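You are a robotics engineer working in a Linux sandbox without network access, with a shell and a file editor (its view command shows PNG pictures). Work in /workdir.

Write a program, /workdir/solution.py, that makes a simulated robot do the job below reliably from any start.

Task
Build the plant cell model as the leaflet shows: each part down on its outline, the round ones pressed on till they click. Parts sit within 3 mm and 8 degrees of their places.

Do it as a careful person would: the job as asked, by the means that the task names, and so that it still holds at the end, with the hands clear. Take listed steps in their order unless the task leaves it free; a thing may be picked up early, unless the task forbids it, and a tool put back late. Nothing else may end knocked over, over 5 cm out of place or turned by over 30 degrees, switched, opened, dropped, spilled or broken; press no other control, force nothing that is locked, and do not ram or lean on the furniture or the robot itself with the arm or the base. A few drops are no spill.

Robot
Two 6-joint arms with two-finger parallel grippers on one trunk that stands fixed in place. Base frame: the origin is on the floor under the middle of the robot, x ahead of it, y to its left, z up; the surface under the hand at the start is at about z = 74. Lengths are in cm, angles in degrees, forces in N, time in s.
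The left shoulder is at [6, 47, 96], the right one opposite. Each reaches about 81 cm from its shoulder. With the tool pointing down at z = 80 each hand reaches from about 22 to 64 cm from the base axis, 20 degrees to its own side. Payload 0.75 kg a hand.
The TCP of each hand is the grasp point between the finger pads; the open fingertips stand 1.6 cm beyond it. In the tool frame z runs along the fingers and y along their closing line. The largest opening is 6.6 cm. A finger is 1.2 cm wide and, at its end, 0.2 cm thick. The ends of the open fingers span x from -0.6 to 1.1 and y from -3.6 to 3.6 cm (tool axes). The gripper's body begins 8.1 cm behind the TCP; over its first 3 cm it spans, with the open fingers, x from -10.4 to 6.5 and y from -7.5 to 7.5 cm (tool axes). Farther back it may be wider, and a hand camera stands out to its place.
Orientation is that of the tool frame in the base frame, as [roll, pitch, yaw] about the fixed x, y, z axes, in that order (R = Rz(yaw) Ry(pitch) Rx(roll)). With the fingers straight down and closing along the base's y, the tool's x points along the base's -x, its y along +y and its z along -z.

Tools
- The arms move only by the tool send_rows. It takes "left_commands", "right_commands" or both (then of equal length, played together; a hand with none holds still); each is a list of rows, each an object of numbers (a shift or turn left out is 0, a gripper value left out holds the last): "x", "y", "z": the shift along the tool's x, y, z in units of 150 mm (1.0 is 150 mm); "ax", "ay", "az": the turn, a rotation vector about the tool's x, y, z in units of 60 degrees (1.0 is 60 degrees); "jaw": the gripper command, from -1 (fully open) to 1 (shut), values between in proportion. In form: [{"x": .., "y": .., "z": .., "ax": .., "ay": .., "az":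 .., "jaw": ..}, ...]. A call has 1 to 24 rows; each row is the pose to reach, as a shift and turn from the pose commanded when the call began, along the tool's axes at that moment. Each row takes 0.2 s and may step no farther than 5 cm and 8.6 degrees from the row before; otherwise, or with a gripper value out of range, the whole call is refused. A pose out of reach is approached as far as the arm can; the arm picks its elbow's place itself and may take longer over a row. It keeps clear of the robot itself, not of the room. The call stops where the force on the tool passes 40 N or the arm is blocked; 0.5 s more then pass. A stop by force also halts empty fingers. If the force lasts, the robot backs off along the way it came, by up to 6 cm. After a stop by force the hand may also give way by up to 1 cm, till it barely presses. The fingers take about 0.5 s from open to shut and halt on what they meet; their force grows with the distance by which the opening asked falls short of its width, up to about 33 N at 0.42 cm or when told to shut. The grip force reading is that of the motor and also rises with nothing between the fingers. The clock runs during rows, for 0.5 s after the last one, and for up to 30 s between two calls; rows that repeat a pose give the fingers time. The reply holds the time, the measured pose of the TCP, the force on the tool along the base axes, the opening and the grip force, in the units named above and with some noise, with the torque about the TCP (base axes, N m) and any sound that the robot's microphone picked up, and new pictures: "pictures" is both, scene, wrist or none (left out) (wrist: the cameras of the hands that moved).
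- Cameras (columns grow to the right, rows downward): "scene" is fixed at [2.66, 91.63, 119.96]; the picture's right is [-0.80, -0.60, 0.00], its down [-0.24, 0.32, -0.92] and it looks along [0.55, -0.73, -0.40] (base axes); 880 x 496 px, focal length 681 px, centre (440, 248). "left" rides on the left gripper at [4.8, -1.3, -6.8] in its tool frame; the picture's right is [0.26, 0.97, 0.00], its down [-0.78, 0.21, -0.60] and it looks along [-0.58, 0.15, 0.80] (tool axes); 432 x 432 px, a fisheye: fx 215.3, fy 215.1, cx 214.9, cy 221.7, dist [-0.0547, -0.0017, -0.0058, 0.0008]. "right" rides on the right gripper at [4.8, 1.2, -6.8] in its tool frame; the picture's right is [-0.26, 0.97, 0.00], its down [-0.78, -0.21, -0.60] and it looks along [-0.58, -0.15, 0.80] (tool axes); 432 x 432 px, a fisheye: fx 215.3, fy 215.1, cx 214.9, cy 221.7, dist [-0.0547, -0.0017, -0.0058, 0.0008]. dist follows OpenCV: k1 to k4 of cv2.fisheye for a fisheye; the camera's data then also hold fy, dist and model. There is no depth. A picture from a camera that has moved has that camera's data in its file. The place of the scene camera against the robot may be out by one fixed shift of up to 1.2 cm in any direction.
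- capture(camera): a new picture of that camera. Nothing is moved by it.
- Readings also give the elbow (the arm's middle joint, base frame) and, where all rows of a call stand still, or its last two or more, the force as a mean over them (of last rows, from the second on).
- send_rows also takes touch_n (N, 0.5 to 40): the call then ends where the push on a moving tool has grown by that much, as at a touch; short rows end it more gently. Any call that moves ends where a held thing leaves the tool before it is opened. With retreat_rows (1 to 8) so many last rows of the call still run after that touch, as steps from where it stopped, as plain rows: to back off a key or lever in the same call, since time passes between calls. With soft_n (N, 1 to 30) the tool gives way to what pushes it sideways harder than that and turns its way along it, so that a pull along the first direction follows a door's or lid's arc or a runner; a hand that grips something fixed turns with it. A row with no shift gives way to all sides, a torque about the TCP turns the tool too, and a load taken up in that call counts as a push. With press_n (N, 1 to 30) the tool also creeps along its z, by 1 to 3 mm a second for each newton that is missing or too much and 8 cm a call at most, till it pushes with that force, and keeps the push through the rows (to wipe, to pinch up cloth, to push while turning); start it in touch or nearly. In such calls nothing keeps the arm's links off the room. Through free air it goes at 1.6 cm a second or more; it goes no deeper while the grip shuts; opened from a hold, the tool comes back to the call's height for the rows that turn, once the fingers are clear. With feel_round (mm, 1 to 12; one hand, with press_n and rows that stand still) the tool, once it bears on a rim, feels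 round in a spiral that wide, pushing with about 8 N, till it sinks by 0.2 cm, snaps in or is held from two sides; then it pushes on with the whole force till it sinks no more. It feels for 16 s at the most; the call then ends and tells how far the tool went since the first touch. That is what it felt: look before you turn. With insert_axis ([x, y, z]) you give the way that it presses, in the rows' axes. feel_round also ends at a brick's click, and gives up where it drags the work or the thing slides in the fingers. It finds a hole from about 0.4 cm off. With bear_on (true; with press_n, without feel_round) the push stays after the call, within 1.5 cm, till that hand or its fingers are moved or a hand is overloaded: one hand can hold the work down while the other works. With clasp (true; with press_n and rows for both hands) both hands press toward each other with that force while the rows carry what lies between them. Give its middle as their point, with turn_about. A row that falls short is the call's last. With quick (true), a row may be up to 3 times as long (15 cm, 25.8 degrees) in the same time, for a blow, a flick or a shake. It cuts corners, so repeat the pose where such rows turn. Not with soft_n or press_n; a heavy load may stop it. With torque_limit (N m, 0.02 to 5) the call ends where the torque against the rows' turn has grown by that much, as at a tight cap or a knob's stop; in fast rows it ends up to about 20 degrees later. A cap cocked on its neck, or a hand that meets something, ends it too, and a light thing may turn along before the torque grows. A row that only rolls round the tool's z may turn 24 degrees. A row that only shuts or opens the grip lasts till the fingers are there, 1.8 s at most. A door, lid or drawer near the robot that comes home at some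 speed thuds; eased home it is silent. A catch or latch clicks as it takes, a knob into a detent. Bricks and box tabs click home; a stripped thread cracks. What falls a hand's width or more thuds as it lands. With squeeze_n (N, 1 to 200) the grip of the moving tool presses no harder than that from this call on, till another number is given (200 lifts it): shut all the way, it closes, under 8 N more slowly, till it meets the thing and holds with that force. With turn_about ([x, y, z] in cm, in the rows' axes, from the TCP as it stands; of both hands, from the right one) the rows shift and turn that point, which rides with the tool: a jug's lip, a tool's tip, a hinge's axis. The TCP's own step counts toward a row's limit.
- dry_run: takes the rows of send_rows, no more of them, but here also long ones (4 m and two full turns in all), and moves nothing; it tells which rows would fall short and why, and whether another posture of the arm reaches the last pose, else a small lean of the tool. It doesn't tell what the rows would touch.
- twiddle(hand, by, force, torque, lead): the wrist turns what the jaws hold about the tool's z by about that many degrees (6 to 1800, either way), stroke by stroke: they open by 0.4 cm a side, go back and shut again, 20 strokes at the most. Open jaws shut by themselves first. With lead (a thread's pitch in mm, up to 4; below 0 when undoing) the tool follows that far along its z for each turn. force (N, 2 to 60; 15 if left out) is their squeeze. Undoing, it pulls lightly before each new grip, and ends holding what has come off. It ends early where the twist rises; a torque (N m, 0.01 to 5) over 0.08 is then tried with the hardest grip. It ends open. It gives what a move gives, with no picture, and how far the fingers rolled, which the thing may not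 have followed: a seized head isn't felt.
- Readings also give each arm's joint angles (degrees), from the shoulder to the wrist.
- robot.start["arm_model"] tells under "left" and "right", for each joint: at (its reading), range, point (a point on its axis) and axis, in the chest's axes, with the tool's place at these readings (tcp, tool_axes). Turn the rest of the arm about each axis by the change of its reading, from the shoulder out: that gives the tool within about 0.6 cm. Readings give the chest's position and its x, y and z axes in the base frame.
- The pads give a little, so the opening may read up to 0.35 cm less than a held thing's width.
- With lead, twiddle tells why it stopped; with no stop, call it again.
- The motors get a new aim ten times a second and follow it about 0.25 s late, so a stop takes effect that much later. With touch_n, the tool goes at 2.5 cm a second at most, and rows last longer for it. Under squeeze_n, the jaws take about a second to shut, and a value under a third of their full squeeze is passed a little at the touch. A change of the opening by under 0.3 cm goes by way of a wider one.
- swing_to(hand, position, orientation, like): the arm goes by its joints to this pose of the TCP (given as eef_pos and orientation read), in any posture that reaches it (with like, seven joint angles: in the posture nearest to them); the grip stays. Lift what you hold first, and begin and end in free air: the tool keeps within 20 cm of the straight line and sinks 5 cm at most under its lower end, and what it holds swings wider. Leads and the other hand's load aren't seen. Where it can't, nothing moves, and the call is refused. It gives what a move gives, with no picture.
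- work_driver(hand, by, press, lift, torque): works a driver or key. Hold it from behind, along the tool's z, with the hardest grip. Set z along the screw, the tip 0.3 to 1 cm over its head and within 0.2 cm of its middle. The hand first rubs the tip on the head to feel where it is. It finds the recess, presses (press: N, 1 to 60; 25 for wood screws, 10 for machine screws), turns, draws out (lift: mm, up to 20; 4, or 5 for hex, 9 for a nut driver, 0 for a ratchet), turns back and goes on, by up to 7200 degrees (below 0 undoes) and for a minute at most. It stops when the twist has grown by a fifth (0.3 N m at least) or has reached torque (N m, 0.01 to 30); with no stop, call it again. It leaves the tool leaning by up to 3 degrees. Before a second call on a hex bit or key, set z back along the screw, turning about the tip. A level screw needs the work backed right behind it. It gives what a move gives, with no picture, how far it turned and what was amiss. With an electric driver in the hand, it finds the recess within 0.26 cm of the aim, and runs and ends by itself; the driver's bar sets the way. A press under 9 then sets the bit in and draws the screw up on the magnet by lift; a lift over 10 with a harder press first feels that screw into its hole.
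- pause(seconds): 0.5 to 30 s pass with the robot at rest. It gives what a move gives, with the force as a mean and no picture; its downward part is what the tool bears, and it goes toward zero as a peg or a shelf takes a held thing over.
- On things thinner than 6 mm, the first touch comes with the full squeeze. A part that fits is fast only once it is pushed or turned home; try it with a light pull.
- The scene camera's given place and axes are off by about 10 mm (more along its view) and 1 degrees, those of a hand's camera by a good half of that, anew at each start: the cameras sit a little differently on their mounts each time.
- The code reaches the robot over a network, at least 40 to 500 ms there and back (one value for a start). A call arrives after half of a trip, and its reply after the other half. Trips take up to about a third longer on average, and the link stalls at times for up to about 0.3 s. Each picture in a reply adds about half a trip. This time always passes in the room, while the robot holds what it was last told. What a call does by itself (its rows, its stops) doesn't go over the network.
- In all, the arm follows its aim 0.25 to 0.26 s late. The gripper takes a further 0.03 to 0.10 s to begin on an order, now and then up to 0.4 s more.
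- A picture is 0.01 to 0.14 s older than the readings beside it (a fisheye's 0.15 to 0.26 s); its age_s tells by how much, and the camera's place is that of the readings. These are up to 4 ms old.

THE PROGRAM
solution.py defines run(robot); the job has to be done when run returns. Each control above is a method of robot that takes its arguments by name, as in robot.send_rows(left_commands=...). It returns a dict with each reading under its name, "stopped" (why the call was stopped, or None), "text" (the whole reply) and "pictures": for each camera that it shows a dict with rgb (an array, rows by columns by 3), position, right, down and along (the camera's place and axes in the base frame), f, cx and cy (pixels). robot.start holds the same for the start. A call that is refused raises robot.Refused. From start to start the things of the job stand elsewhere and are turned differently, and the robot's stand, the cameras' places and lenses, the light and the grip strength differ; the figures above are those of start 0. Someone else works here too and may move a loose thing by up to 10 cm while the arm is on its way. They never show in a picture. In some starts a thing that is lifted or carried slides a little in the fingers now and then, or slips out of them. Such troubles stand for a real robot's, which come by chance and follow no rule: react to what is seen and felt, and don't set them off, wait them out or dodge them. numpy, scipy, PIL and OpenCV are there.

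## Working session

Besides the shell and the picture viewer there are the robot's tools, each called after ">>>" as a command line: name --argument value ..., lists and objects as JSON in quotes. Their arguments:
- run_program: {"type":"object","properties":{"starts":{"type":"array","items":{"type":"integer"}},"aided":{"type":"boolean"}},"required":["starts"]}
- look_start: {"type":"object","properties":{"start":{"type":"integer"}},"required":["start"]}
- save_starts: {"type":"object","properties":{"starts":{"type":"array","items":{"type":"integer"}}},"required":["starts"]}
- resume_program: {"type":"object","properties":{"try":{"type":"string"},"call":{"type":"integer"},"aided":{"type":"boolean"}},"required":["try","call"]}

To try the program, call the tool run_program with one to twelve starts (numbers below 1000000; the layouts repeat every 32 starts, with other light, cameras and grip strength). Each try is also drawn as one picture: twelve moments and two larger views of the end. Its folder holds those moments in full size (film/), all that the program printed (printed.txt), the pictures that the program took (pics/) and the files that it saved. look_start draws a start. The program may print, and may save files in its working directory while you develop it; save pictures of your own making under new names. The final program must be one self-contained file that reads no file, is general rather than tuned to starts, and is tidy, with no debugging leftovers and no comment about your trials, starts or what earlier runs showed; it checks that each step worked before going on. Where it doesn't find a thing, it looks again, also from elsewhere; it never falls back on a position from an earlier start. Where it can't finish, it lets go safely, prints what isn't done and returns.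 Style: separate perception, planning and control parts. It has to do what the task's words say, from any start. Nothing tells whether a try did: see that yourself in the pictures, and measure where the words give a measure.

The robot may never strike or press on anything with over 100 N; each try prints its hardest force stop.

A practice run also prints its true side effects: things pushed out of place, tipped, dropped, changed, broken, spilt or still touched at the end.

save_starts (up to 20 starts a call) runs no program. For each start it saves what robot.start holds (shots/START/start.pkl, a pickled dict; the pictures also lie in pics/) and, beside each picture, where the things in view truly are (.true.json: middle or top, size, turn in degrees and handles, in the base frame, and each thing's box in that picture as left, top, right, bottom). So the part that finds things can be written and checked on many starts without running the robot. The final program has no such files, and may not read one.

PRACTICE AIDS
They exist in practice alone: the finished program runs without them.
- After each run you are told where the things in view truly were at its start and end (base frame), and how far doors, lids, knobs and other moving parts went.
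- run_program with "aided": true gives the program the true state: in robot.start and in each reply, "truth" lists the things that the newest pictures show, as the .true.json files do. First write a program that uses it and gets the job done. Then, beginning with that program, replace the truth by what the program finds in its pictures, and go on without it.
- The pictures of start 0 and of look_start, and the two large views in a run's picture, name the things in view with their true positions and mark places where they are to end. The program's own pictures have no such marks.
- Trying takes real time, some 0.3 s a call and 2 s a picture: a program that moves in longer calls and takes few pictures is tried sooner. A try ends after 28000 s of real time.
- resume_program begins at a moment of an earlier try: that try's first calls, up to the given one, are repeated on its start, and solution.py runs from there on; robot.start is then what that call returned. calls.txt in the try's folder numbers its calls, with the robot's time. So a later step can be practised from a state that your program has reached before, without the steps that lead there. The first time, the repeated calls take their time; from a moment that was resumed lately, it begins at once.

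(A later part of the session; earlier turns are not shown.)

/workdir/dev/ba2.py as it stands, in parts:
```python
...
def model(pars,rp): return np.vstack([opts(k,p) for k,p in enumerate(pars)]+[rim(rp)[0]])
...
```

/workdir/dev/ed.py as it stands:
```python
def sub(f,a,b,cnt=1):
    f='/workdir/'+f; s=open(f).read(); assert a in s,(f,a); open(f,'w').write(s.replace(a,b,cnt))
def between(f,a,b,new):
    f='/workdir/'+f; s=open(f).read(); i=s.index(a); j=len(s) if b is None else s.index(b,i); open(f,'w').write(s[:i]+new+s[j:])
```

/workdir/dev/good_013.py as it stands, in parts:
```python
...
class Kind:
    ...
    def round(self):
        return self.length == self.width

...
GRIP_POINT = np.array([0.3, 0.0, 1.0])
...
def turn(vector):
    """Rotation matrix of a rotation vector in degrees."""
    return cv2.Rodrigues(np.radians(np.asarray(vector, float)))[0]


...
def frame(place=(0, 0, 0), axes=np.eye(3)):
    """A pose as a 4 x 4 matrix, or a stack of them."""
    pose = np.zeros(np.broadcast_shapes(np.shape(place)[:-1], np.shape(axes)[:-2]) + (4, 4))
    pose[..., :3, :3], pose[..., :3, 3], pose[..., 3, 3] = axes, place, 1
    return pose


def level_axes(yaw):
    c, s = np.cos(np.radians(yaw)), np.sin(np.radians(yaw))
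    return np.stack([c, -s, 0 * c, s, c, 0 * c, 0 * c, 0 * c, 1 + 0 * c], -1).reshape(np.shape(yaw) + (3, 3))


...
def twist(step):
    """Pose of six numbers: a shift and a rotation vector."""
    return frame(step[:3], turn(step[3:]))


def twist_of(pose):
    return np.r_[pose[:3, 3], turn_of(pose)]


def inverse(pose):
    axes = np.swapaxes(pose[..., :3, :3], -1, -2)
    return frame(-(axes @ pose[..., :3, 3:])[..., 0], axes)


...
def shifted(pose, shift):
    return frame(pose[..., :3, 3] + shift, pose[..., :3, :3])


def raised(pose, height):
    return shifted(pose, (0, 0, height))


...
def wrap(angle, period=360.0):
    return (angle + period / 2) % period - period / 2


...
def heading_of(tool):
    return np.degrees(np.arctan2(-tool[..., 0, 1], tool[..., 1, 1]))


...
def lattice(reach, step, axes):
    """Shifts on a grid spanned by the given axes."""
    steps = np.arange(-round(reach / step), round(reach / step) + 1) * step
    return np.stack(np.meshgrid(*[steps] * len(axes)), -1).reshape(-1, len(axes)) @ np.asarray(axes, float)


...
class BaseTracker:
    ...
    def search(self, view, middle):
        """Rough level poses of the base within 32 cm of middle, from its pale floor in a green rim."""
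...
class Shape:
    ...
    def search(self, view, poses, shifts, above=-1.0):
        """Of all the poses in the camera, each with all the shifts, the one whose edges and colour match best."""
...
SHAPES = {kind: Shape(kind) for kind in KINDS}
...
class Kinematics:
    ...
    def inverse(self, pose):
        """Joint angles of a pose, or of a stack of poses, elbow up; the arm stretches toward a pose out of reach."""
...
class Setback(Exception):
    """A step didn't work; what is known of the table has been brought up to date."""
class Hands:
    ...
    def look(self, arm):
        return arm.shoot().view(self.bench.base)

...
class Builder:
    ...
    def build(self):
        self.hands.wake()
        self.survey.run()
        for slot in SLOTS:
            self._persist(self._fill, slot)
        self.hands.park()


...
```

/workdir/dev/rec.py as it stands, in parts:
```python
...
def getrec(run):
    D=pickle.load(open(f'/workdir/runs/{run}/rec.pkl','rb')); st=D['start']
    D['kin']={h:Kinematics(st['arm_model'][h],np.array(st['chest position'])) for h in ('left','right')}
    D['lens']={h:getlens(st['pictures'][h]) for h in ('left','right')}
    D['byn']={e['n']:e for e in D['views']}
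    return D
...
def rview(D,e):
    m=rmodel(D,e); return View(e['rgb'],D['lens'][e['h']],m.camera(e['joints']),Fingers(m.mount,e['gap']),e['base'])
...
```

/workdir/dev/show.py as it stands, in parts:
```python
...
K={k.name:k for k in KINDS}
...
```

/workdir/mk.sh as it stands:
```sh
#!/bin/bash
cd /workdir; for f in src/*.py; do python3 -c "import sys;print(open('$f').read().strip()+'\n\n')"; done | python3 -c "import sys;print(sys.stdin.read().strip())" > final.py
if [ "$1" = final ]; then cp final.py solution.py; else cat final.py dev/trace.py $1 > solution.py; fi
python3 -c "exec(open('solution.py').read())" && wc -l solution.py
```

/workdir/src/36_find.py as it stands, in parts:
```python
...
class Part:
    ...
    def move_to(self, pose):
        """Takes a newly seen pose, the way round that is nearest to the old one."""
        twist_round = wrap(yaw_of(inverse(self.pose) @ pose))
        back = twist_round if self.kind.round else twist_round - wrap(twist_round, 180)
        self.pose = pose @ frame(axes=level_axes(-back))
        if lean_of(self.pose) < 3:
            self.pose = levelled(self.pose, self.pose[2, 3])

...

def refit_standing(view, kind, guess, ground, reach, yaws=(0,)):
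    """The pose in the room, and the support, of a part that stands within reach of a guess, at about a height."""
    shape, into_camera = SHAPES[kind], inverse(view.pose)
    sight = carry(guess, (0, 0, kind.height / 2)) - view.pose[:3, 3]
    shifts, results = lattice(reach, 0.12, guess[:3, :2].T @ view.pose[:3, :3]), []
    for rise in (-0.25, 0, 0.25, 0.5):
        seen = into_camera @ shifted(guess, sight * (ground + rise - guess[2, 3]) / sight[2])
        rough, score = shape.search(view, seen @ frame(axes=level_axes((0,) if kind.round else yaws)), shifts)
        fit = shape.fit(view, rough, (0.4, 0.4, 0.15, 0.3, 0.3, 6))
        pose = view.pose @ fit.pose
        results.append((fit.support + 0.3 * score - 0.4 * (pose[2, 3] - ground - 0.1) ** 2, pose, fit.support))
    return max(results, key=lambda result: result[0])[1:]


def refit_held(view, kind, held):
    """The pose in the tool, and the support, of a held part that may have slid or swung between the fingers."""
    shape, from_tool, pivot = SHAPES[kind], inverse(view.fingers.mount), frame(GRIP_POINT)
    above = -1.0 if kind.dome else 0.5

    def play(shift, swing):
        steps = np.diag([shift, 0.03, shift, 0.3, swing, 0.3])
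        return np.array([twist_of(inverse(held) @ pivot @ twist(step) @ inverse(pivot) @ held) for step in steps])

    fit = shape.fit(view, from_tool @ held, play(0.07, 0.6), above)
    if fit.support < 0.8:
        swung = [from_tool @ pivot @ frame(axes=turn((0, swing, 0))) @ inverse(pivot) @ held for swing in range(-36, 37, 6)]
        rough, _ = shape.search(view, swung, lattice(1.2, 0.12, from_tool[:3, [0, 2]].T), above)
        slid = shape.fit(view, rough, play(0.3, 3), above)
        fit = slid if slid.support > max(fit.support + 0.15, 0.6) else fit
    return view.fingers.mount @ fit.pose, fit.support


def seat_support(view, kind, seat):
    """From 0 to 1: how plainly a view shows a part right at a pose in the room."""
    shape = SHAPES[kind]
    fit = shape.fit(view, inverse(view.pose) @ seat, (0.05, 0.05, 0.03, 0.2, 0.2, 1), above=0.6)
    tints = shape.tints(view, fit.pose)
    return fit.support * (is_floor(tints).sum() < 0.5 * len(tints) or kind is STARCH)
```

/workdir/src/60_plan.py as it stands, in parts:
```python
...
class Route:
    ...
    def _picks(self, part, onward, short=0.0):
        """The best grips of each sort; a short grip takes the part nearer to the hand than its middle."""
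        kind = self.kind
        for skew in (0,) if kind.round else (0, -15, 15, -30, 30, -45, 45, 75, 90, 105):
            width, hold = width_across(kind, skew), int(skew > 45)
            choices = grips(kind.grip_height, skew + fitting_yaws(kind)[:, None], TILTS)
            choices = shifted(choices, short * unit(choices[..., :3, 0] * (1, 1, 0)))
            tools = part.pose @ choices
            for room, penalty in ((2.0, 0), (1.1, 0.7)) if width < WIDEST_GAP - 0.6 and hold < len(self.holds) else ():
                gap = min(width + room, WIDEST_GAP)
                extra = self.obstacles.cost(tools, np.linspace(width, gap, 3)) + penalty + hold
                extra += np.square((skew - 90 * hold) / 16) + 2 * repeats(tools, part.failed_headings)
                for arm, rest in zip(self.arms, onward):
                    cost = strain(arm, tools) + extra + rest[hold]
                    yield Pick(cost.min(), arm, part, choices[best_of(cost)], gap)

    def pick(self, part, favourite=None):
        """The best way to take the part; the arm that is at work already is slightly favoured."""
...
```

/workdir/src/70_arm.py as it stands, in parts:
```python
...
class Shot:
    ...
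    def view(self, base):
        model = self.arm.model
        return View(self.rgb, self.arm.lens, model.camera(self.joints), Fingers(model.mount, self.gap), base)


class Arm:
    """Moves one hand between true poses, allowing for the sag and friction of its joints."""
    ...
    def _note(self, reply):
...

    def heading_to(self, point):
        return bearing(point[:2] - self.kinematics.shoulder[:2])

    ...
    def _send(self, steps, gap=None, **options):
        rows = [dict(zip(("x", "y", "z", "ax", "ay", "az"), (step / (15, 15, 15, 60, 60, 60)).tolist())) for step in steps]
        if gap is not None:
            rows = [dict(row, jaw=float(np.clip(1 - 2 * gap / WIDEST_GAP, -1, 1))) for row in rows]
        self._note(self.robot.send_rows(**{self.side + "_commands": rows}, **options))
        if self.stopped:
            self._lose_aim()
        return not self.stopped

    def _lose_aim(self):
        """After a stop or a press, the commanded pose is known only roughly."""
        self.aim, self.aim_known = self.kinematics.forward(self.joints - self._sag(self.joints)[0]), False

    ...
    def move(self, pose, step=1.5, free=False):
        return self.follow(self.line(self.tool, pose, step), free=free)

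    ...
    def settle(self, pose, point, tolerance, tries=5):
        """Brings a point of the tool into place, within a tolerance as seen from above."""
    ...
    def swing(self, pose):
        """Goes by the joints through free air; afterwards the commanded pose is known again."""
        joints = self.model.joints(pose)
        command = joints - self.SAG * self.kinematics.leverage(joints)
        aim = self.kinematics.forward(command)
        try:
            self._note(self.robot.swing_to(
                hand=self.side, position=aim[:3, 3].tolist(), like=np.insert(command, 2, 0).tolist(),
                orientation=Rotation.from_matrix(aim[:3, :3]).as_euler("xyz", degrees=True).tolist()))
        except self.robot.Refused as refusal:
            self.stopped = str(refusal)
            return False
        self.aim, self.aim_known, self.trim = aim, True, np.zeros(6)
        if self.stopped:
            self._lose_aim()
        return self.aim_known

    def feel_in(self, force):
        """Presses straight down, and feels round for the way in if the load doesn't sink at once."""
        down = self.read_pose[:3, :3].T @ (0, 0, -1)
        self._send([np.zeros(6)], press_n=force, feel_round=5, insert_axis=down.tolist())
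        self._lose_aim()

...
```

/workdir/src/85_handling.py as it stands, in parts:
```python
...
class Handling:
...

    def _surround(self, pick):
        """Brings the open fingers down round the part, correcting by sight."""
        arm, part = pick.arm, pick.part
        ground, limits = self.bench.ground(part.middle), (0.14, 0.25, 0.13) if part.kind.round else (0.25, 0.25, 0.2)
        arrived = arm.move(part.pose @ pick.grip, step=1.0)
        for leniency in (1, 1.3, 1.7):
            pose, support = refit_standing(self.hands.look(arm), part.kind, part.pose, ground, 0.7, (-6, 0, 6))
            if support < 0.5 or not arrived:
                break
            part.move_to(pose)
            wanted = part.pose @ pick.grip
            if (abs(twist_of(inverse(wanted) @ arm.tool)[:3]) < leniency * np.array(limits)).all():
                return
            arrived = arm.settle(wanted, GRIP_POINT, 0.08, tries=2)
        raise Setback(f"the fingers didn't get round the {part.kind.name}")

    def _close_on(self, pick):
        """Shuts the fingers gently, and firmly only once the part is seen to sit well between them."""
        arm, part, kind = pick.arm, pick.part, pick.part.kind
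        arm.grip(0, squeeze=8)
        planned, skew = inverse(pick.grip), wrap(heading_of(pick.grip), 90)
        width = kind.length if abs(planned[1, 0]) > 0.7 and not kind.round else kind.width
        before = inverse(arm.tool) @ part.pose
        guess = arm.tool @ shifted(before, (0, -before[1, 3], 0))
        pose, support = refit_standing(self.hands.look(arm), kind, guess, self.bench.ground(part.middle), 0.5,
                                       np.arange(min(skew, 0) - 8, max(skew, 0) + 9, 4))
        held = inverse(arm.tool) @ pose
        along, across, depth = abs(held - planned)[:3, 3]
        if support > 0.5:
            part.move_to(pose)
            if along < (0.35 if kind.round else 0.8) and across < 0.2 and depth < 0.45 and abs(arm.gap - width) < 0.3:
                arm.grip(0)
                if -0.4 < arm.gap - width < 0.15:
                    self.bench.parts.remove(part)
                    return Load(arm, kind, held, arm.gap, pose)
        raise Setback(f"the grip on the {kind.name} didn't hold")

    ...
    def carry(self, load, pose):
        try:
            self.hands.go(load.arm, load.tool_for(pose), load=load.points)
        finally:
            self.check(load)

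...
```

```bash
cd /workdir; cat src/30_view.py src/34_part.py src/38_terrain.py
```

```text
# ======================================================================
# Perception: pictures
# ======================================================================

class Lens:
    """A hand camera's fisheye, between camera axes and pixels."""

    def __init__(self, picture):
        self.focal = np.array([picture["f"], picture.get("fy", picture["f"])])
        self.centre = np.array([picture["cx"], picture["cy"]])
        self.dist = np.asarray(picture["dist"], float)
        self.height, self.width = picture["rgb"].shape[:2]
        columns, rows = np.meshgrid(np.arange(self.width), np.arange(self.height))
        self.all_rays = self.rays(np.stack([columns, rows], -1)).astype(np.float32)
        self.field = self.in_field(np.stack([columns, rows], -1))

    def in_field(self, pixels):
        return np.hypot(pixels[..., 0] - self.width / 2, pixels[..., 1] - self.height / 2) < self.width / 2 - 7

    def _stretch(self, angle):
        square, k = angle * angle, self.dist
        return 1 + square * (k[0] + square * (k[1] + square * (k[2] + square * k[3])))

    def pixels(self, points):
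        across = np.hypot(points[..., 0], points[..., 1]) + 1e-12
        angle = np.minimum(np.arctan2(across, points[..., 2]), 1.7)
        return points[..., :2] * (angle * self._stretch(angle) / across)[..., None] * self.focal + self.centre

    def rays(self, pixels):
        flat = (np.asarray(pixels, float) - self.centre) / self.focal
        radius = np.linalg.norm(flat, axis=-1) + 1e-12
        angle = radius
        for _ in range(8):
            angle = np.minimum(radius / self._stretch(angle), 1.7)
        return np.concatenate([flat * (np.sin(angle) / radius)[..., None], np.cos(angle)[..., None]], -1)


class Fingers:
    """The two wedge-shaped fingers as a hand's camera sees them."""

    TIP = 1.6

    def __init__(self, mount, gap):
        self.mount, self.gap = mount, gap

    def hide(self, points, margin=0.08):
        """Whether a finger is in front of each point given in the camera's axes."""
        normals = np.array([[0, 0, 1], [-1, 0, 0.36], [1, 0, 0.2], [0, -1, -0.1], [0, 1, 0.44]], np.float32)
        bounds = self.TIP * normals[:, 2] + (0, 0.17, 0.82, -self.gap / 2, self.gap / 2 + 0.18) + margin
        hidden = False
        for side in (1, -1):
            faces = normals * (1, side, 1)
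            room = (bounds - faces @ self.mount[:3, 3]).astype(np.float32)
            rate = points @ (faces @ self.mount[:3, :3]).T.astype(np.float32) + 1e-9
            enter = np.where(rate < 0, room / rate, 0).max(-1)
            leave = np.where(rate > 0, room / rate, 1).min(-1)
            hidden = hidden | (np.maximum(enter, 0) < np.minimum(leave, 1))
        return hidden


class View:
    """One picture of a hand's camera, with the best known poses of that camera and of the cell base."""

    WOOD = np.array([0.23, -0.42, 4.75], np.float32)
    FLOOR_TINT = np.array([-0.2, 0.07, 0.3], np.float32)

    def __init__(self, rgb, lens, pose, fingers, base):
        self.rgb = rgb.astype(np.float32)
        self.log = np.log(self.rgb + 8)
        self.lens, self.pose, self.fingers, self.base = lens, pose, fingers, base
        self.finger_mask = fingers.hide(30 * lens.all_rays)
        self.clear = lens.field & ~self.finger_mask

    @cached_property
    def tint(self):
        """Each pixel's redness, blueness and brightness against the wood, whatever the camera's white balance."""
        red, green, blue = np.moveaxis(self.log, -1, 0)
        tint = np.stack([red - green, blue - green, self.log.mean(-1)], -1) - self.WOOD
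        pixels = 4 * np.argwhere(self.clear[::4, ::4])
        on_floor = off_base(self.base, self.on_plane(pixels[:, ::-1], FLOOR_Z)) < 0
        misses = tint[tuple(pixels.T)] - on_floor[:, None] * self.FLOOR_TINT
        cast = np.zeros(3, np.float32)
        for spread in (0.15, 0.1, 0.07, 0.05, 0.05):
            weights = np.exp(-0.5 * np.square((misses - cast) / (spread, 1.5 * spread, 0.5)).sum(1)) + 1e-9
            cast = (weights @ misses / weights.sum()).astype(np.float32)
        return tint - cast

    @cached_property
    def grain(self):
        """The edges' directions as vectors at twice their angle, about 1 long on any clear edge."""
        smooth = cv2.GaussianBlur(self.log, (0, 0), 0.9)
        right, down = (cv2.Sobel(smooth, cv2.CV_32F, *order, scale=0.125) for order in ((1, 0), (0, 1)))
        right, down = (slope - 0.55 * slope.mean(-1, keepdims=True) for slope in (right, down))
        xx, xy, yy = (right * right).sum(-1), (right * down).sum(-1), (down * down).sum(-1)
        return np.stack([xx - yy, 2 * xy], -1) / (xx + yy + 0.022 ** 2)[..., None]

    def colouring(self, kind):
        """From 0 to 1: how far each pixel's tint has gone from the wood's toward that of a kind of part."""
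        wanted = kind.tint.astype(np.float32)
        return np.clip(self.tint @ wanted / (wanted @ wanted), 0, 1) * self.clear

    def edginess(self, pixels, normals):
        """From -1 to 1: how plainly an edge with that normal runs through each pixel."""
        grain = sample(self.grain, pixels.reshape(-1, pixels.shape[-2], 2)).reshape(pixels.shape)
        return grain[..., 0] * (normals[:, 0] ** 2 - normals[:, 1] ** 2) + grain[..., 1] * 2 * normals.prod(1)

    def pixels(self, points):
        return self.lens.pixels(carry(inverse(self.pose), points))

    def on_plane(self, pixels, height):
        rays = self.lens.rays(pixels) @ self.pose[:3, :3].T
        return self.pose[:3, 3] + rays * ((height - self.pose[2, 3]) / np.minimum(rays[..., 2], -1e-3))[..., None]

    def _look_up(self, mask, pixels):
        index = np.round(pixels).astype(int)
        return mask[np.clip(index[..., 1], 0, self.lens.height - 1), np.clip(index[..., 0], 0, self.lens.width - 1)]

    def is_clear(self, pixels):
        return self._look_up(self.clear, pixels)

    def before_fingers(self, pixels, points):
        """Whether points in the camera's axes, at those pixels, stand out against a finger behind them."""
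        return self._look_up(self.finger_mask, pixels) & ~self.fingers.hide(points)

    def cover(self, points):
        """Marks as hidden all that lies behind a convex body, given by points in the room."""
        mask = np.zeros(self.clear.shape, np.uint8)
        cv2.fillConvexPoly(mask, cv2.convexHull(np.round(self.pixels(points)).astype(np.int32)), 1)
        self.clear &= cv2.dilate(mask, np.ones((7, 7))) == 0

    def from_above(self, image, points):
        """One of the view's images at a grid of points in the room, and where they are seen."""
        pixels = self.pixels(points)
        return sample(image, pixels), self.is_clear(pixels)


def level_grid(middle, half, height, scale):
    """Points of a level square, scale to the cm: columns run along x, rows along y."""
    steps = np.arange(-round(half * scale), round(half * scale) + 1) / scale
    x, y = np.meshgrid(middle[0] + steps, middle[1] + steps)
    return np.stack([x, y, np.full_like(x, height)], -1)


def sample(image, pixels):
    pixels = pixels.astype(np.float32)
    return cv2.remap(image, pixels[..., 0], pixels[..., 1], cv2.INTER_LINEAR, borderMode=cv2.BORDER_REPLICATE)


def profiles(image, pixels, normals, offsets):
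    """Picture values along each normal, averaged over three parallel lines."""
    lines = pixels[:, None] + offsets[None, :, None] * normals[:, None]
    sideways = np.c_[-normals[:, 1], normals[:, 0]][:, None]
    return sum(sample(image, lines + k * sideways) for k in (-1, 0, 1)) / 3


def peak_near(response, index):
    """Sub-sample place of the maximum of each row next to index."""
    rows = np.arange(len(index))
    index = np.clip(index, 3, response.shape[1] - 4)
    index = index - 2 + np.argmax(np.stack([response[rows, index + k] for k in range(-2, 3)], 1), 1)
    before, here, after = (response[rows, index + k] for k in (-1, 0, 1))
    return index + np.clip(0.5 * (before - after) / np.minimum(before - 2 * here + after, -1e-9), -1, 1)


def edge_normals(lens, pose, points, tangents):
    """Pixels of a model's edge points and the edges' normals in the picture."""
    pixels = lens.pixels(carry(pose, points))
    along = unit(lens.pixels(carry(pose, points + 0.01 * tangents)) - pixels)
    return pixels, np.c_[-along[:, 1], along[:, 0]]


def edge_gradients(lens, pose, points, normals):
    """Pixels of model points, and how they move along their normals with a twist of the model."""
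    seen = carry(pose, points)
    pixels = lens.pixels(seen)
    slope = np.stack([((lens.pixels(seen + 1e-3 * axis) - pixels) * normals).sum(1) * 1e3
                      for axis in pose[:3, :3].T], 1)
    return pixels, np.c_[slope, np.radians(np.cross(points, slope))]


@dataclass
class Edges:
    """Points on a model's edges, their normals in a picture, where it shows them, and with what weight."""
    points: np.ndarray
    normals: np.ndarray
    found: np.ndarray
    weights: np.ndarray

    @staticmethod
    def join(groups):
        return Edges(*map(np.concatenate, zip(*((one.points, one.normals, one.found, one.weights) for one in groups))))


@dataclass
class Fit:
    """A model's pose in the camera, and how many of its visible edge points lie on edges."""
    pose: np.ndarray
    hits: int
    visible: int

    @property
    def support(self):
        return self.hits / max(self.visible, 1)


def fit_edges(lens, pose, edges, scale, guess, spread):
    """Robustly fits a pose in the camera to edges, and tells which of them it meets.

    The pose is held to a guess within a spread: six twists of the model, or their sizes along its own axes.
    """
    spread = np.diag(spread) if np.ndim(spread) == 1 else spread
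    prior, misses = np.linalg.inv(spread.T @ spread), np.full(len(edges.points), np.inf)
    for _ in range(4 if len(edges.points) >= 8 else 0):
        pixels, jacobian = edge_gradients(lens, pose, edges.points, edges.normals)
        misses = ((edges.found - pixels) * edges.normals).sum(1)
        trust = edges.weights / (1 + np.square(misses / scale)) ** 2 / scale ** 2
        pull = jacobian.T @ (trust * misses) + prior @ twist_of(inverse(pose) @ guess)
        pose = pose @ twist(np.linalg.solve(jacobian.T @ (jacobian * trust[:, None]) + prior, pull))
    return pose, (abs(misses) < 1.0) & (edges.weights > 0.09)
# ======================================================================
# Perception: the parts
# ======================================================================

class Shape:
    """A part's convex body, with its foot in the plane z = 0, and its outline in pictures."""

    RING = 48
    BEVEL = (0.12, 0.12)

    def __init__(self, kind):
        self.kind = kind
        a, b, top = kind.bloom * kind.length / 2, kind.bloom * kind.width / 2, kind.height
        if kind.dome:
            slope = np.radians(np.arange(0, 90, 9))
            levels = [(0, 0), *zip(a * (1 - np.cos(slope)), top - kind.dome * (1 - np.sin(slope)))]
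        else:
            border, step = kind.plate or self.BEVEL
            levels = [(0, 0), (0, top - step), (border, top)]
        rings = [oval(a - inset, b - inset, kind.power, self.RING) for inset, _ in levels]
        self.cloud = np.vstack([ring + (0, 0, z) for (ring, _), (_, z) in zip(rings, levels)])
        self.shoulder, self.shoulder_tangents = self.cloud[self.RING:2 * self.RING], rings[1][1]
        self.plate, self.plate_tangents = self.cloud[-self.RING::2], rings[-1][1][::2]

    def lowest(self, pose):
        return pose[2, 3] + (self.cloud @ pose[2, :3]).min()

    def outline(self, pose, count=64):
        """Points and tangents of the silhouette, for a pose in the camera."""
        seen = carry(pose, self.cloud)
        ahead = unit(seen.mean(0))
        across = unit(np.cross(ahead, (0, 1, 0.01)))
        flat = np.c_[seen @ across, seen @ np.cross(ahead, across)] / np.maximum(seen @ ahead, 0.1)[:, None]
        hull = cv2.convexHull(flat.astype(np.float32), returnPoints=False)[:, 0]
        hull = np.r_[hull, hull[0]]
        along = np.r_[0, np.cumsum(np.linalg.norm(np.diff(flat[hull], axis=0), axis=1))]
        marks = np.linspace(0, along[-1], count, endpoint=False)
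        points = np.stack([np.interp(marks, along, column) for column in self.cloud[hull].T], 1)
        return points, unit(np.roll(points, -1, 0) - np.roll(points, 1, 0))

    def crease(self, pose):
        """The stretch of a flat top's edge that lies inside the silhouette."""
        sight = unit(inverse(pose)[:3, 3] - self.shoulder)
        facing = (sight * np.cross(self.shoulder_tangents, (0, 0, 1))).sum(1) > 0.2
        use = facing & (sight[:, 2] > 0.2) & (self.kind.dome == 0)
        return self.shoulder[use], self.shoulder_tangents[use]

    def edges(self, pose, count=64):
        """The silhouette, the crease, and the edge of the pale plate that some parts have on top."""
        use = (unit(inverse(pose)[:3, 3] - self.plate)[:, 2] > 0.3) & bool(self.kind.plate)
        pieces = self.outline(pose, count), self.crease(pose), (self.plate[use], self.plate_tangents[use])
        return [np.vstack(column) for column in zip(*pieces)]

    def measure(self, view, pose, reach, above=-1.0):
        """The visible edges above a height on the part, sought within a reach in pixels."""
        points, tangents = self.edges(pose)
        pixels, normals = edge_normals(view.lens, pose, points, tangents)
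        use = view.is_clear(pixels) | (view.lens.in_field(pixels) & view.before_fingers(pixels, carry(pose, points)))
        use &= points[:, 2] > above
        points, pixels, normals = points[use], pixels[use], normals[use]
        if not use.any():
            return Edges(points, normals, pixels, np.zeros(0))
        offsets = np.arange(-reach - 3, reach + 3.1, 0.5)
        steepness = np.linalg.norm(gaussian_filter1d(profiles(view.rgb, pixels, normals, offsets), 1.5, 1, 1), axis=2)
        match = view.edginess(pixels + offsets[:, None, None] * normals, normals).T
        merit = np.sqrt(steepness) * np.maximum(match, 0) * np.exp(-0.3 * np.square(offsets / reach))
        index = merit[:, 6:-6].argmax(1) + 6
        found = pixels + (offsets[0] + 0.5 * peak_near(steepness, index))[:, None] * normals
        return Edges(points, normals, found, np.clip(match[np.arange(len(index)), index], 0, 1) ** 2)

    def search(self, view, poses, shifts, above=-1.0):
        """Of all the poses in the camera, each with all the shifts, the one whose edges and colour match best."""
        colouring = view.colouring(self.kind)
        best, best_score = poses[0], -np.inf
        for pose in poses:
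            points, tangents = self.edges(pose, 36)
            weights = np.where(points[:, 2] > 0.5, 1.0, 0.5 * (points[:, 2] > above))
            pixels = view.lens.pixels(carry(pose, points) + shifts[:, None])
            match = view.edginess(pixels, edge_normals(view.lens, pose, points, tangents)[1])
            ring = pixels[:, :36]
            spokes = ring - ring.mean(1, keepdims=True)
            filling = sample(colouring, ring - 0.25 * spokes) - sample(colouring, ring + 0.25 * spokes)
            clear = view.is_clear(pixels)
            scores = np.where(clear, match, 0.3) @ weights / weights.sum() + 0.5 * (filling * clear[:, :36]).mean(1)
            wall = self.crease(pose)[0][::2] * (1, 1, 0.5)
            if len(wall):
                wall = view.lens.pixels(carry(pose, wall) + shifts[:, None])
                scores += 0.4 * np.where(view.is_clear(wall), sample(colouring, wall) - 0.7, 0).mean(1)
            if scores.max() > best_score:
                best, best_score = shifted(pose, shifts[scores.argmax()]), scores.max()
        return best, best_score

    def fit(self, view, guess, spread, above=-1.0):
        """Refines a pose in the camera that is good to a few pixels, held to the guess within a spread."""
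        pose = guess
        for reach in (3.5, 2.5, 1.5, 1.5):
            edges = self.measure(view, pose, reach, above)
            pose, hits = fit_edges(view.lens, pose, edges, reach / 2.2, guess, spread)
        clear = view.is_clear(edges.found)
        return Fit(pose, int((hits & clear).sum()), max(clear.sum(), 20))

    def tints(self, view, pose):
        """The tints at points spread within the silhouette."""
        pixels = view.lens.pixels(carry(pose, self.outline(pose, 24)[0]))
        middle = pixels.mean(0)
        within = middle + (pixels - middle) * np.array([0.25, 0.5, 0.65, 0.8])[:, None, None]
        return sample(view.tint, within)[view.is_clear(within)]


SHAPES = {kind: Shape(kind) for kind in KINDS}


# ======================================================================
# Perception: the table
# ======================================================================

class Terrain:
    """A map of the table from above, without the kit: its heights, and where a part could be set down."""

    SCALE = 4.0
    CORNER = np.array([10.0, -80.0])
    SIZE = (85, 160)
    TRAY_HALF = np.array([12.5, 10.5, 0.0])
    TRAY_FLOOR, TRAY_RIM, TRAY_RIM_WIDTH = 0.6, 1.0, 0.8
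    CLUTTER_SLOPE = 2.5

    def __init__(self, views, base, parts):
        x, y = (corner + np.arange(size * self.SCALE) / self.SCALE for corner, size in zip(self.CORNER, self.SIZE))
        self.points = np.stack(np.broadcast_arrays(x[:, None], y[None], TABLE_Z + 0.7), -1)
        seen, wood, paleness = np.sum([self._survey(view) for view in views], axis=0, dtype=np.float32)
        loose, spanned = np.zeros((2, *seen.shape), np.float32)
        for part in parts:
            self.paint(loose, part.footprint(1.2), 1)
        self.paint(spanned, np.vstack([base_corners(base)] + [part.footprint(3.0) for part in parts]), 1)
        beside_base = off_base(base, self.points)
        clutter = np.uint8((wood < 0.4 * seen) & (loose == 0) & (beside_base > 1.5))
        for operation, size in ((cv2.MORPH_OPEN, 5), (cv2.MORPH_CLOSE, 13)):
            clutter = cv2.morphologyEx(clutter, operation, np.ones((size, size)))
        self.heights = TABLE_Z + self.CLUTTER_SLOPE * self.depth_within(clutter)
        self.level = (spanned > 0) & (seen > 0) & (clutter == 0)
        paleness = np.where((wood > 0) & (clutter == 0) & (beside_base > 0), paleness / np.maximum(wood, 1), -0.05)
        for tray in self._trays(np.float32(paleness), 1 - loose, spanned):
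            outside = self._off_tray(tray, self.points)
            rim = (outside < 0) & (outside > -self.TRAY_RIM_WIDTH)
            self.heights[outside < 0] = TABLE_Z + np.where(rim, self.TRAY_RIM, self.TRAY_FLOOR)[outside < 0]
            self.level &= ~rim

    def _survey(self, view):
        """Which cells a view shows, which of them are wood, and how pale that wood is."""
        eye = view.pose[:3, 3]
        tint, seen = view.from_above(view.tint, self.points)
        seen &= np.linalg.norm(self.points[..., :2] - eye[:2], axis=-1) < 1.5 * (eye[2] - TABLE_Z)
        seen = cv2.erode(np.uint8(seen), np.ones((5, 5))) > 0
        tint = cv2.GaussianBlur(tint, (0, 0), 1.0)
        wood = seen & is_wood(tint)
        return seen, wood, wood * np.clip(tint @ (-1, 1, 0.15), -0.12, 0.15)

    def _off_tray(self, tray, points):
        return (abs(carry(inverse(tray), points)) - self.TRAY_HALF)[..., :2].max(-1)

    def _trays(self, paleness, valid, area):
        """The poses of the wooden trays, which are paler than the table, with their middles in an area."""
        patch = level_grid((0, 0), 18, 0, self.SCALE).transpose(1, 0, 2)
        yaws, contrasts = np.arange(-90, 90, 5), []
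        for yaw in yaws:
            outside = self._off_tray(level_frame(0, 0, 0, yaw), patch)
            inner, outer = (cv2.filter2D(paleness * valid, -1, band) / (cv2.filter2D(valid, -1, band) + 1)
                            for band in (np.float32(abs(outside - half) < abs(half)) for half in (-1.5, 0.6)))
            contrasts.append((inner - outer) * area)
        contrasts, trays = np.array(contrasts), []
        while contrasts.max() > 0.07:
            index, row, column = np.unravel_index(contrasts.argmax(), contrasts.shape)
            trays.append(level_frame(*self.points[row, column], yaws[index]))
            contrasts[:, np.linalg.norm(self.points - trays[-1][:3, 3], axis=-1) < 26] = 0
        return trays

    def depth_within(self, mask):
        return cv2.distanceTransform(np.uint8(mask), cv2.DIST_L2, 5) / self.SCALE

    def paint(self, image, points, value):
        """Raises a map to a value within the convex hull of points."""
        cells = np.round((points[:, 1::-1] - self.CORNER[::-1]) * self.SCALE * 16).astype(np.int32)
        layer = cv2.fillConvexPoly(np.zeros_like(image), cv2.convexHull(cells), float(value), shift=4)
        np.maximum(image, layer, out=image)

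    def at(self, image, points):
        cells = np.round((points[..., :2] - self.CORNER) * self.SCALE).astype(int)
        return image[np.clip(cells[..., 0], 0, image.shape[0] - 1), np.clip(cells[..., 1], 0, image.shape[1] - 1)]
```

```bash
cd /workdir
cd dev; cat > e1.py <<'E'
from ed import *
between('src/36_find.py','def refit_held(','def seat_support(','''def refit_held(view, kind, held):
    """The pose in the tool, and the support, of a held part that may have slid, swung or turned square in the fingers."""
    shape, from_tool, pivot = SHAPES[kind], inverse(view.fingers.mount), frame(GRIP_POINT)
    above, skew = -1.0 if kind.dome else 0.5, 0 if kind.round else wrap(heading_of(inverse(held)), 90)

    def play(shift, swing):
        steps = np.diag([shift, 0.03 + 0.003 * abs(skew), shift, 0.3, swing, 0])[:5]
        return np.array([twist_of(inverse(held) @ pivot @ twist(step) @ inverse(pivot) @ held) for step in steps]
                        + [(0, 0, 0, 0, 0, 0.5 + 0.2 * abs(skew))])

    fit = shape.fit(view, from_tool @ held, play(0.07, 0.6), above)
    if fit.support < 0.8:
        swung = [from_tool @ pivot @ frame(axes=turn((0, swing, 0))) @ inverse(pivot) @ held @ frame(axes=level_axes(yaw))
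                 for swing in range(-36, 37, 6) for yaw in np.linspace(0, skew, int(abs(skew) / 4) + 1)]
        rough, _ = shape.search(view, swung, lattice(1.2, 0.12, from_tool[:3, [0, 2]].T), above)
        slid = shape.fit(view, rough, play(0.3, 3), above)
        fit = slid if slid.support > max(fit.support + 0.15, 0.6) else fit
    return view.fingers.mount @ fit.pose, fit.support


''')
sub('src/60_plan.py','np.square((skew - 90 * hold) / 16)','np.square((skew - 90 * hold) / 12)')
between('src/85_handling.py','    def _surround(','    def _close_on(','''    def _surround(self, pick):
        """Brings the open fingers down round the part, correcting by sight."""
        arm, part, kind = pick.arm, pick.part, pick.part.kind
        ground, room = self.bench.ground(part.middle), np.array((0.14, 0.25, 0.16) if kind.round else (0.25, 0.25, 0.25))
        arrived, heights = arm.move(part.pose @ pick.grip, step=1.0), []
        for leniency in (1, 1.2, 1.4, 1.7):
            pose, support = refit_standing(self.hands.look(arm), kind, part.pose, ground, 0.7, (-6, 0, 6))
            if support < 0.5 or not arrived:
                break
            heights.append(pose[2, 3])
            part.move_to(slid_in_sight(pose, arm.camera, np.mean(heights)))
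            wanted = part.pose @ pick.grip
            if (abs(twist_of(inverse(wanted) @ raised(arm.tool, 0.05))[:3]) < leniency * room).all():
                return
            arrived = arm.settle(wanted, GRIP_POINT, 0.06, tries=2)
        raise Setback(f"the fingers didn't get round the {kind.name}")

''')
sub('src/36_find.py','''def refit_standing(''','''def slid_in_sight(pose, camera, height):
    """A pose moved to another height along the line in which a camera sees it."""
    sight = raised(pose, 1)[:3, 3] - camera[:3, 3]
    return shifted(pose, sight * (height - pose[2, 3]) / sight[2])


def refit_standing(''')
sub('src/36_find.py','''    sight = carry(guess, (0, 0, kind.height / 2)) - view.pose[:3, 3]
    shifts, results''','''    shifts, results''')
sub('src/36_find.py','shifted(guess, sight * (ground + rise - guess[2, 3]) / sight[2])','slid_in_sight(guess, view.pose, ground + rise)')
sub('src/70_arm.py','''    def heading_to(''','''    @property
    def camera(self):
        return self.model.camera(self.joints)

    def heading_to(''')
sub('src/70_arm.py','''        self._note(self.robot.send_rows(**{self.side + "_commands": rows}, **options))
        if self.stopped:
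            self._lose_aim()
        return not self.stopped
''','''        return self._call(self.robot.send_rows, **{self.side + "_commands": rows}, **options)

    def _call(self, control, **arguments):
        try:
            self._note(control(**arguments))
        except self.robot.Refused as refusal:
            self.stopped = str(refusal)
            return False
        if self.stopped:
            self._lose_aim()
        return not self.stopped
''')
between('src/70_arm.py','''        try:
            self._note(self.robot.swing_to(''','    def feel_in(','''        angles = Rotation.from_matrix(aim[:3, :3]).as_euler("xyz", degrees=True)
        if self._call(self.robot.swing_to, hand=self.side, position=aim[:3, 3].tolist(), orientation=angles.tolist(),
                      like=np.insert(command, 2, 0).tolist()):
            self.aim, self.aim_known, self.trim = aim, True, np.zeros(6)
        return not self.stopped

''')
E
python3 e1.py; cat > t1.py <<'E'
from rec import *
D=getrec(sys.argv[1]); a,b=int(sys.argv[2]),int(sys.argv[3]); held=None
for e in D['views']:
    if a<=e['n']<=b:
        for i,n in enumerate(e['notes']):
            if n[0]=='held':
                held=n[2] if held is None else held
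                new,s=refit_held(rview(D,e),K[n[1]],held); print(e['n'],twist_of(inverse(held)@new),round(s,2),round(n[4],2),round(heading_of(inverse(new)),1)); held=new
E
python3 t1.py 013_start3 201 314
```

```text
203 [ 0.   -0.02  0.02  0.02  0.01 -1.43] 0.88 0.84 166.3
208 [ 0.02 -0.01  0.02  0.02 -0.01 -0.42] 0.87 0.81 166.7
210 [ 0.02 -0.01  0.03  0.02  0.01 -0.33] 0.87 0.84 167.1
213 [ 0.01 -0.01  0.04  0.03  0.04 -0.73] 0.87 0.92 167.8
216 [ 0.03 -0.02  0.03  0.02  0.13 -0.34] 0.9 0.95 168.1
221 [ 0.03 -0.02  0.06  0.03  0.21 -0.66] 1.0 0.92 168.8
224 [-0.06 -0.01  0.06  0.06  0.24 -5.03] 0.84 0.49 173.8
229 [ 0.01 -0.01  0.02  0.03  0.12 -0.55] 0.85 0.59 174.4
233 [ 0.01 -0.    0.02  0.02  0.11 -0.19] 0.85 0.59 174.6
236 [-0.01 -0.    0.01  0.01  0.14 -0.94] 0.78 0.58 175.5
240 [ 0.01 -0.    0.01  0.01  0.1  -0.3 ] 0.78 0.58 175.8
243 [ 0.01 -0.    0.01  0.02  0.11 -0.17] 0.79 0.58 176.0
246 [ 0.01 -0.    0.01  0.01  0.12 -0.11] 0.82 0.61 176.1
249 [-0.37  0.05  0.12  1.21 22.85 -1.66] 1.0 0.24 177.6
252 [ 0.    0.    0.   -0.01 -0.07 -0.07] 0.98 0.24 177.7
255 [ 0.   -0.    0.   -0.01 -0.1  -0.02] 1.0 0.29 177.7
258 [ 0.    0.01  0.   -0.01 -0.1  -0.18] 0.98 0.26 177.9
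261 [ 0.   -0.    0.   -0.   -0.11  0.04] 1.0 0.32 177.8
266 [ 0.    0.   -0.01 -0.   -0.09  0.01] 1.0 0.37 177.8
269 [ 0.   -0.    0.02 -0.04 -0.05 -0.87] 0.98 0.47 178.7
272 [ 0.   -0.    0.02 -0.01 -0.09 -0.04] 1.0 0.53 178.7
274 [-0.   0.   0.   0.  -0.1  0.1] 1.0 0.47 178.6
279 [ 0.    0.   -0.01 -0.02 -0.09 -0.16] 0.98 0.47 178.8
283 [ 0.    0.   -0.   -0.01 -0.09 -0.03] 0.98 0.47 178.8
286 [ 0.   -0.    0.   -0.01 -0.1  -0.01] 0.98 0.47 178.8
289 [ 0.    0.    0.   -0.01 -0.11 -0.01] 1.0 0.47 178.9
292 [-0.   -0.   -0.   -0.   -0.09 -0.  ] 0.98 0.47 178.9
294 [-0.    0.   -0.   -0.01 -0.08 -0.06] 0.98 0.47 178.9
297 [ 0.    0.   -0.   -0.   -0.09 -0.01] 0.98 0.5 178.9
300 [-0.   -0.    0.    0.   -0.09  0.02] 1.0 0.47 178.9
303 [-0.01 -0.    0.01 -0.05  0.06 -0.68] 1.0 0.49 179.6
306 [-0.01 -0.   -0.   -0.02  0.07 -0.25] 0.98 0.51 179.8
308 [ 0.01 -0.    0.01 -0.02  0.   -0.16] 1.0 0.45 -180.0
311 [-0.    0.    0.   -0.    0.   -0.05] 1.0 0.44 -179.9
314 [-0.    0.    0.    0.02 -0.01  0.13] 1.0 0.66 179.9
```

```bash
cd /workdir; ./mk.sh
```

```text
2313 solution.py
```

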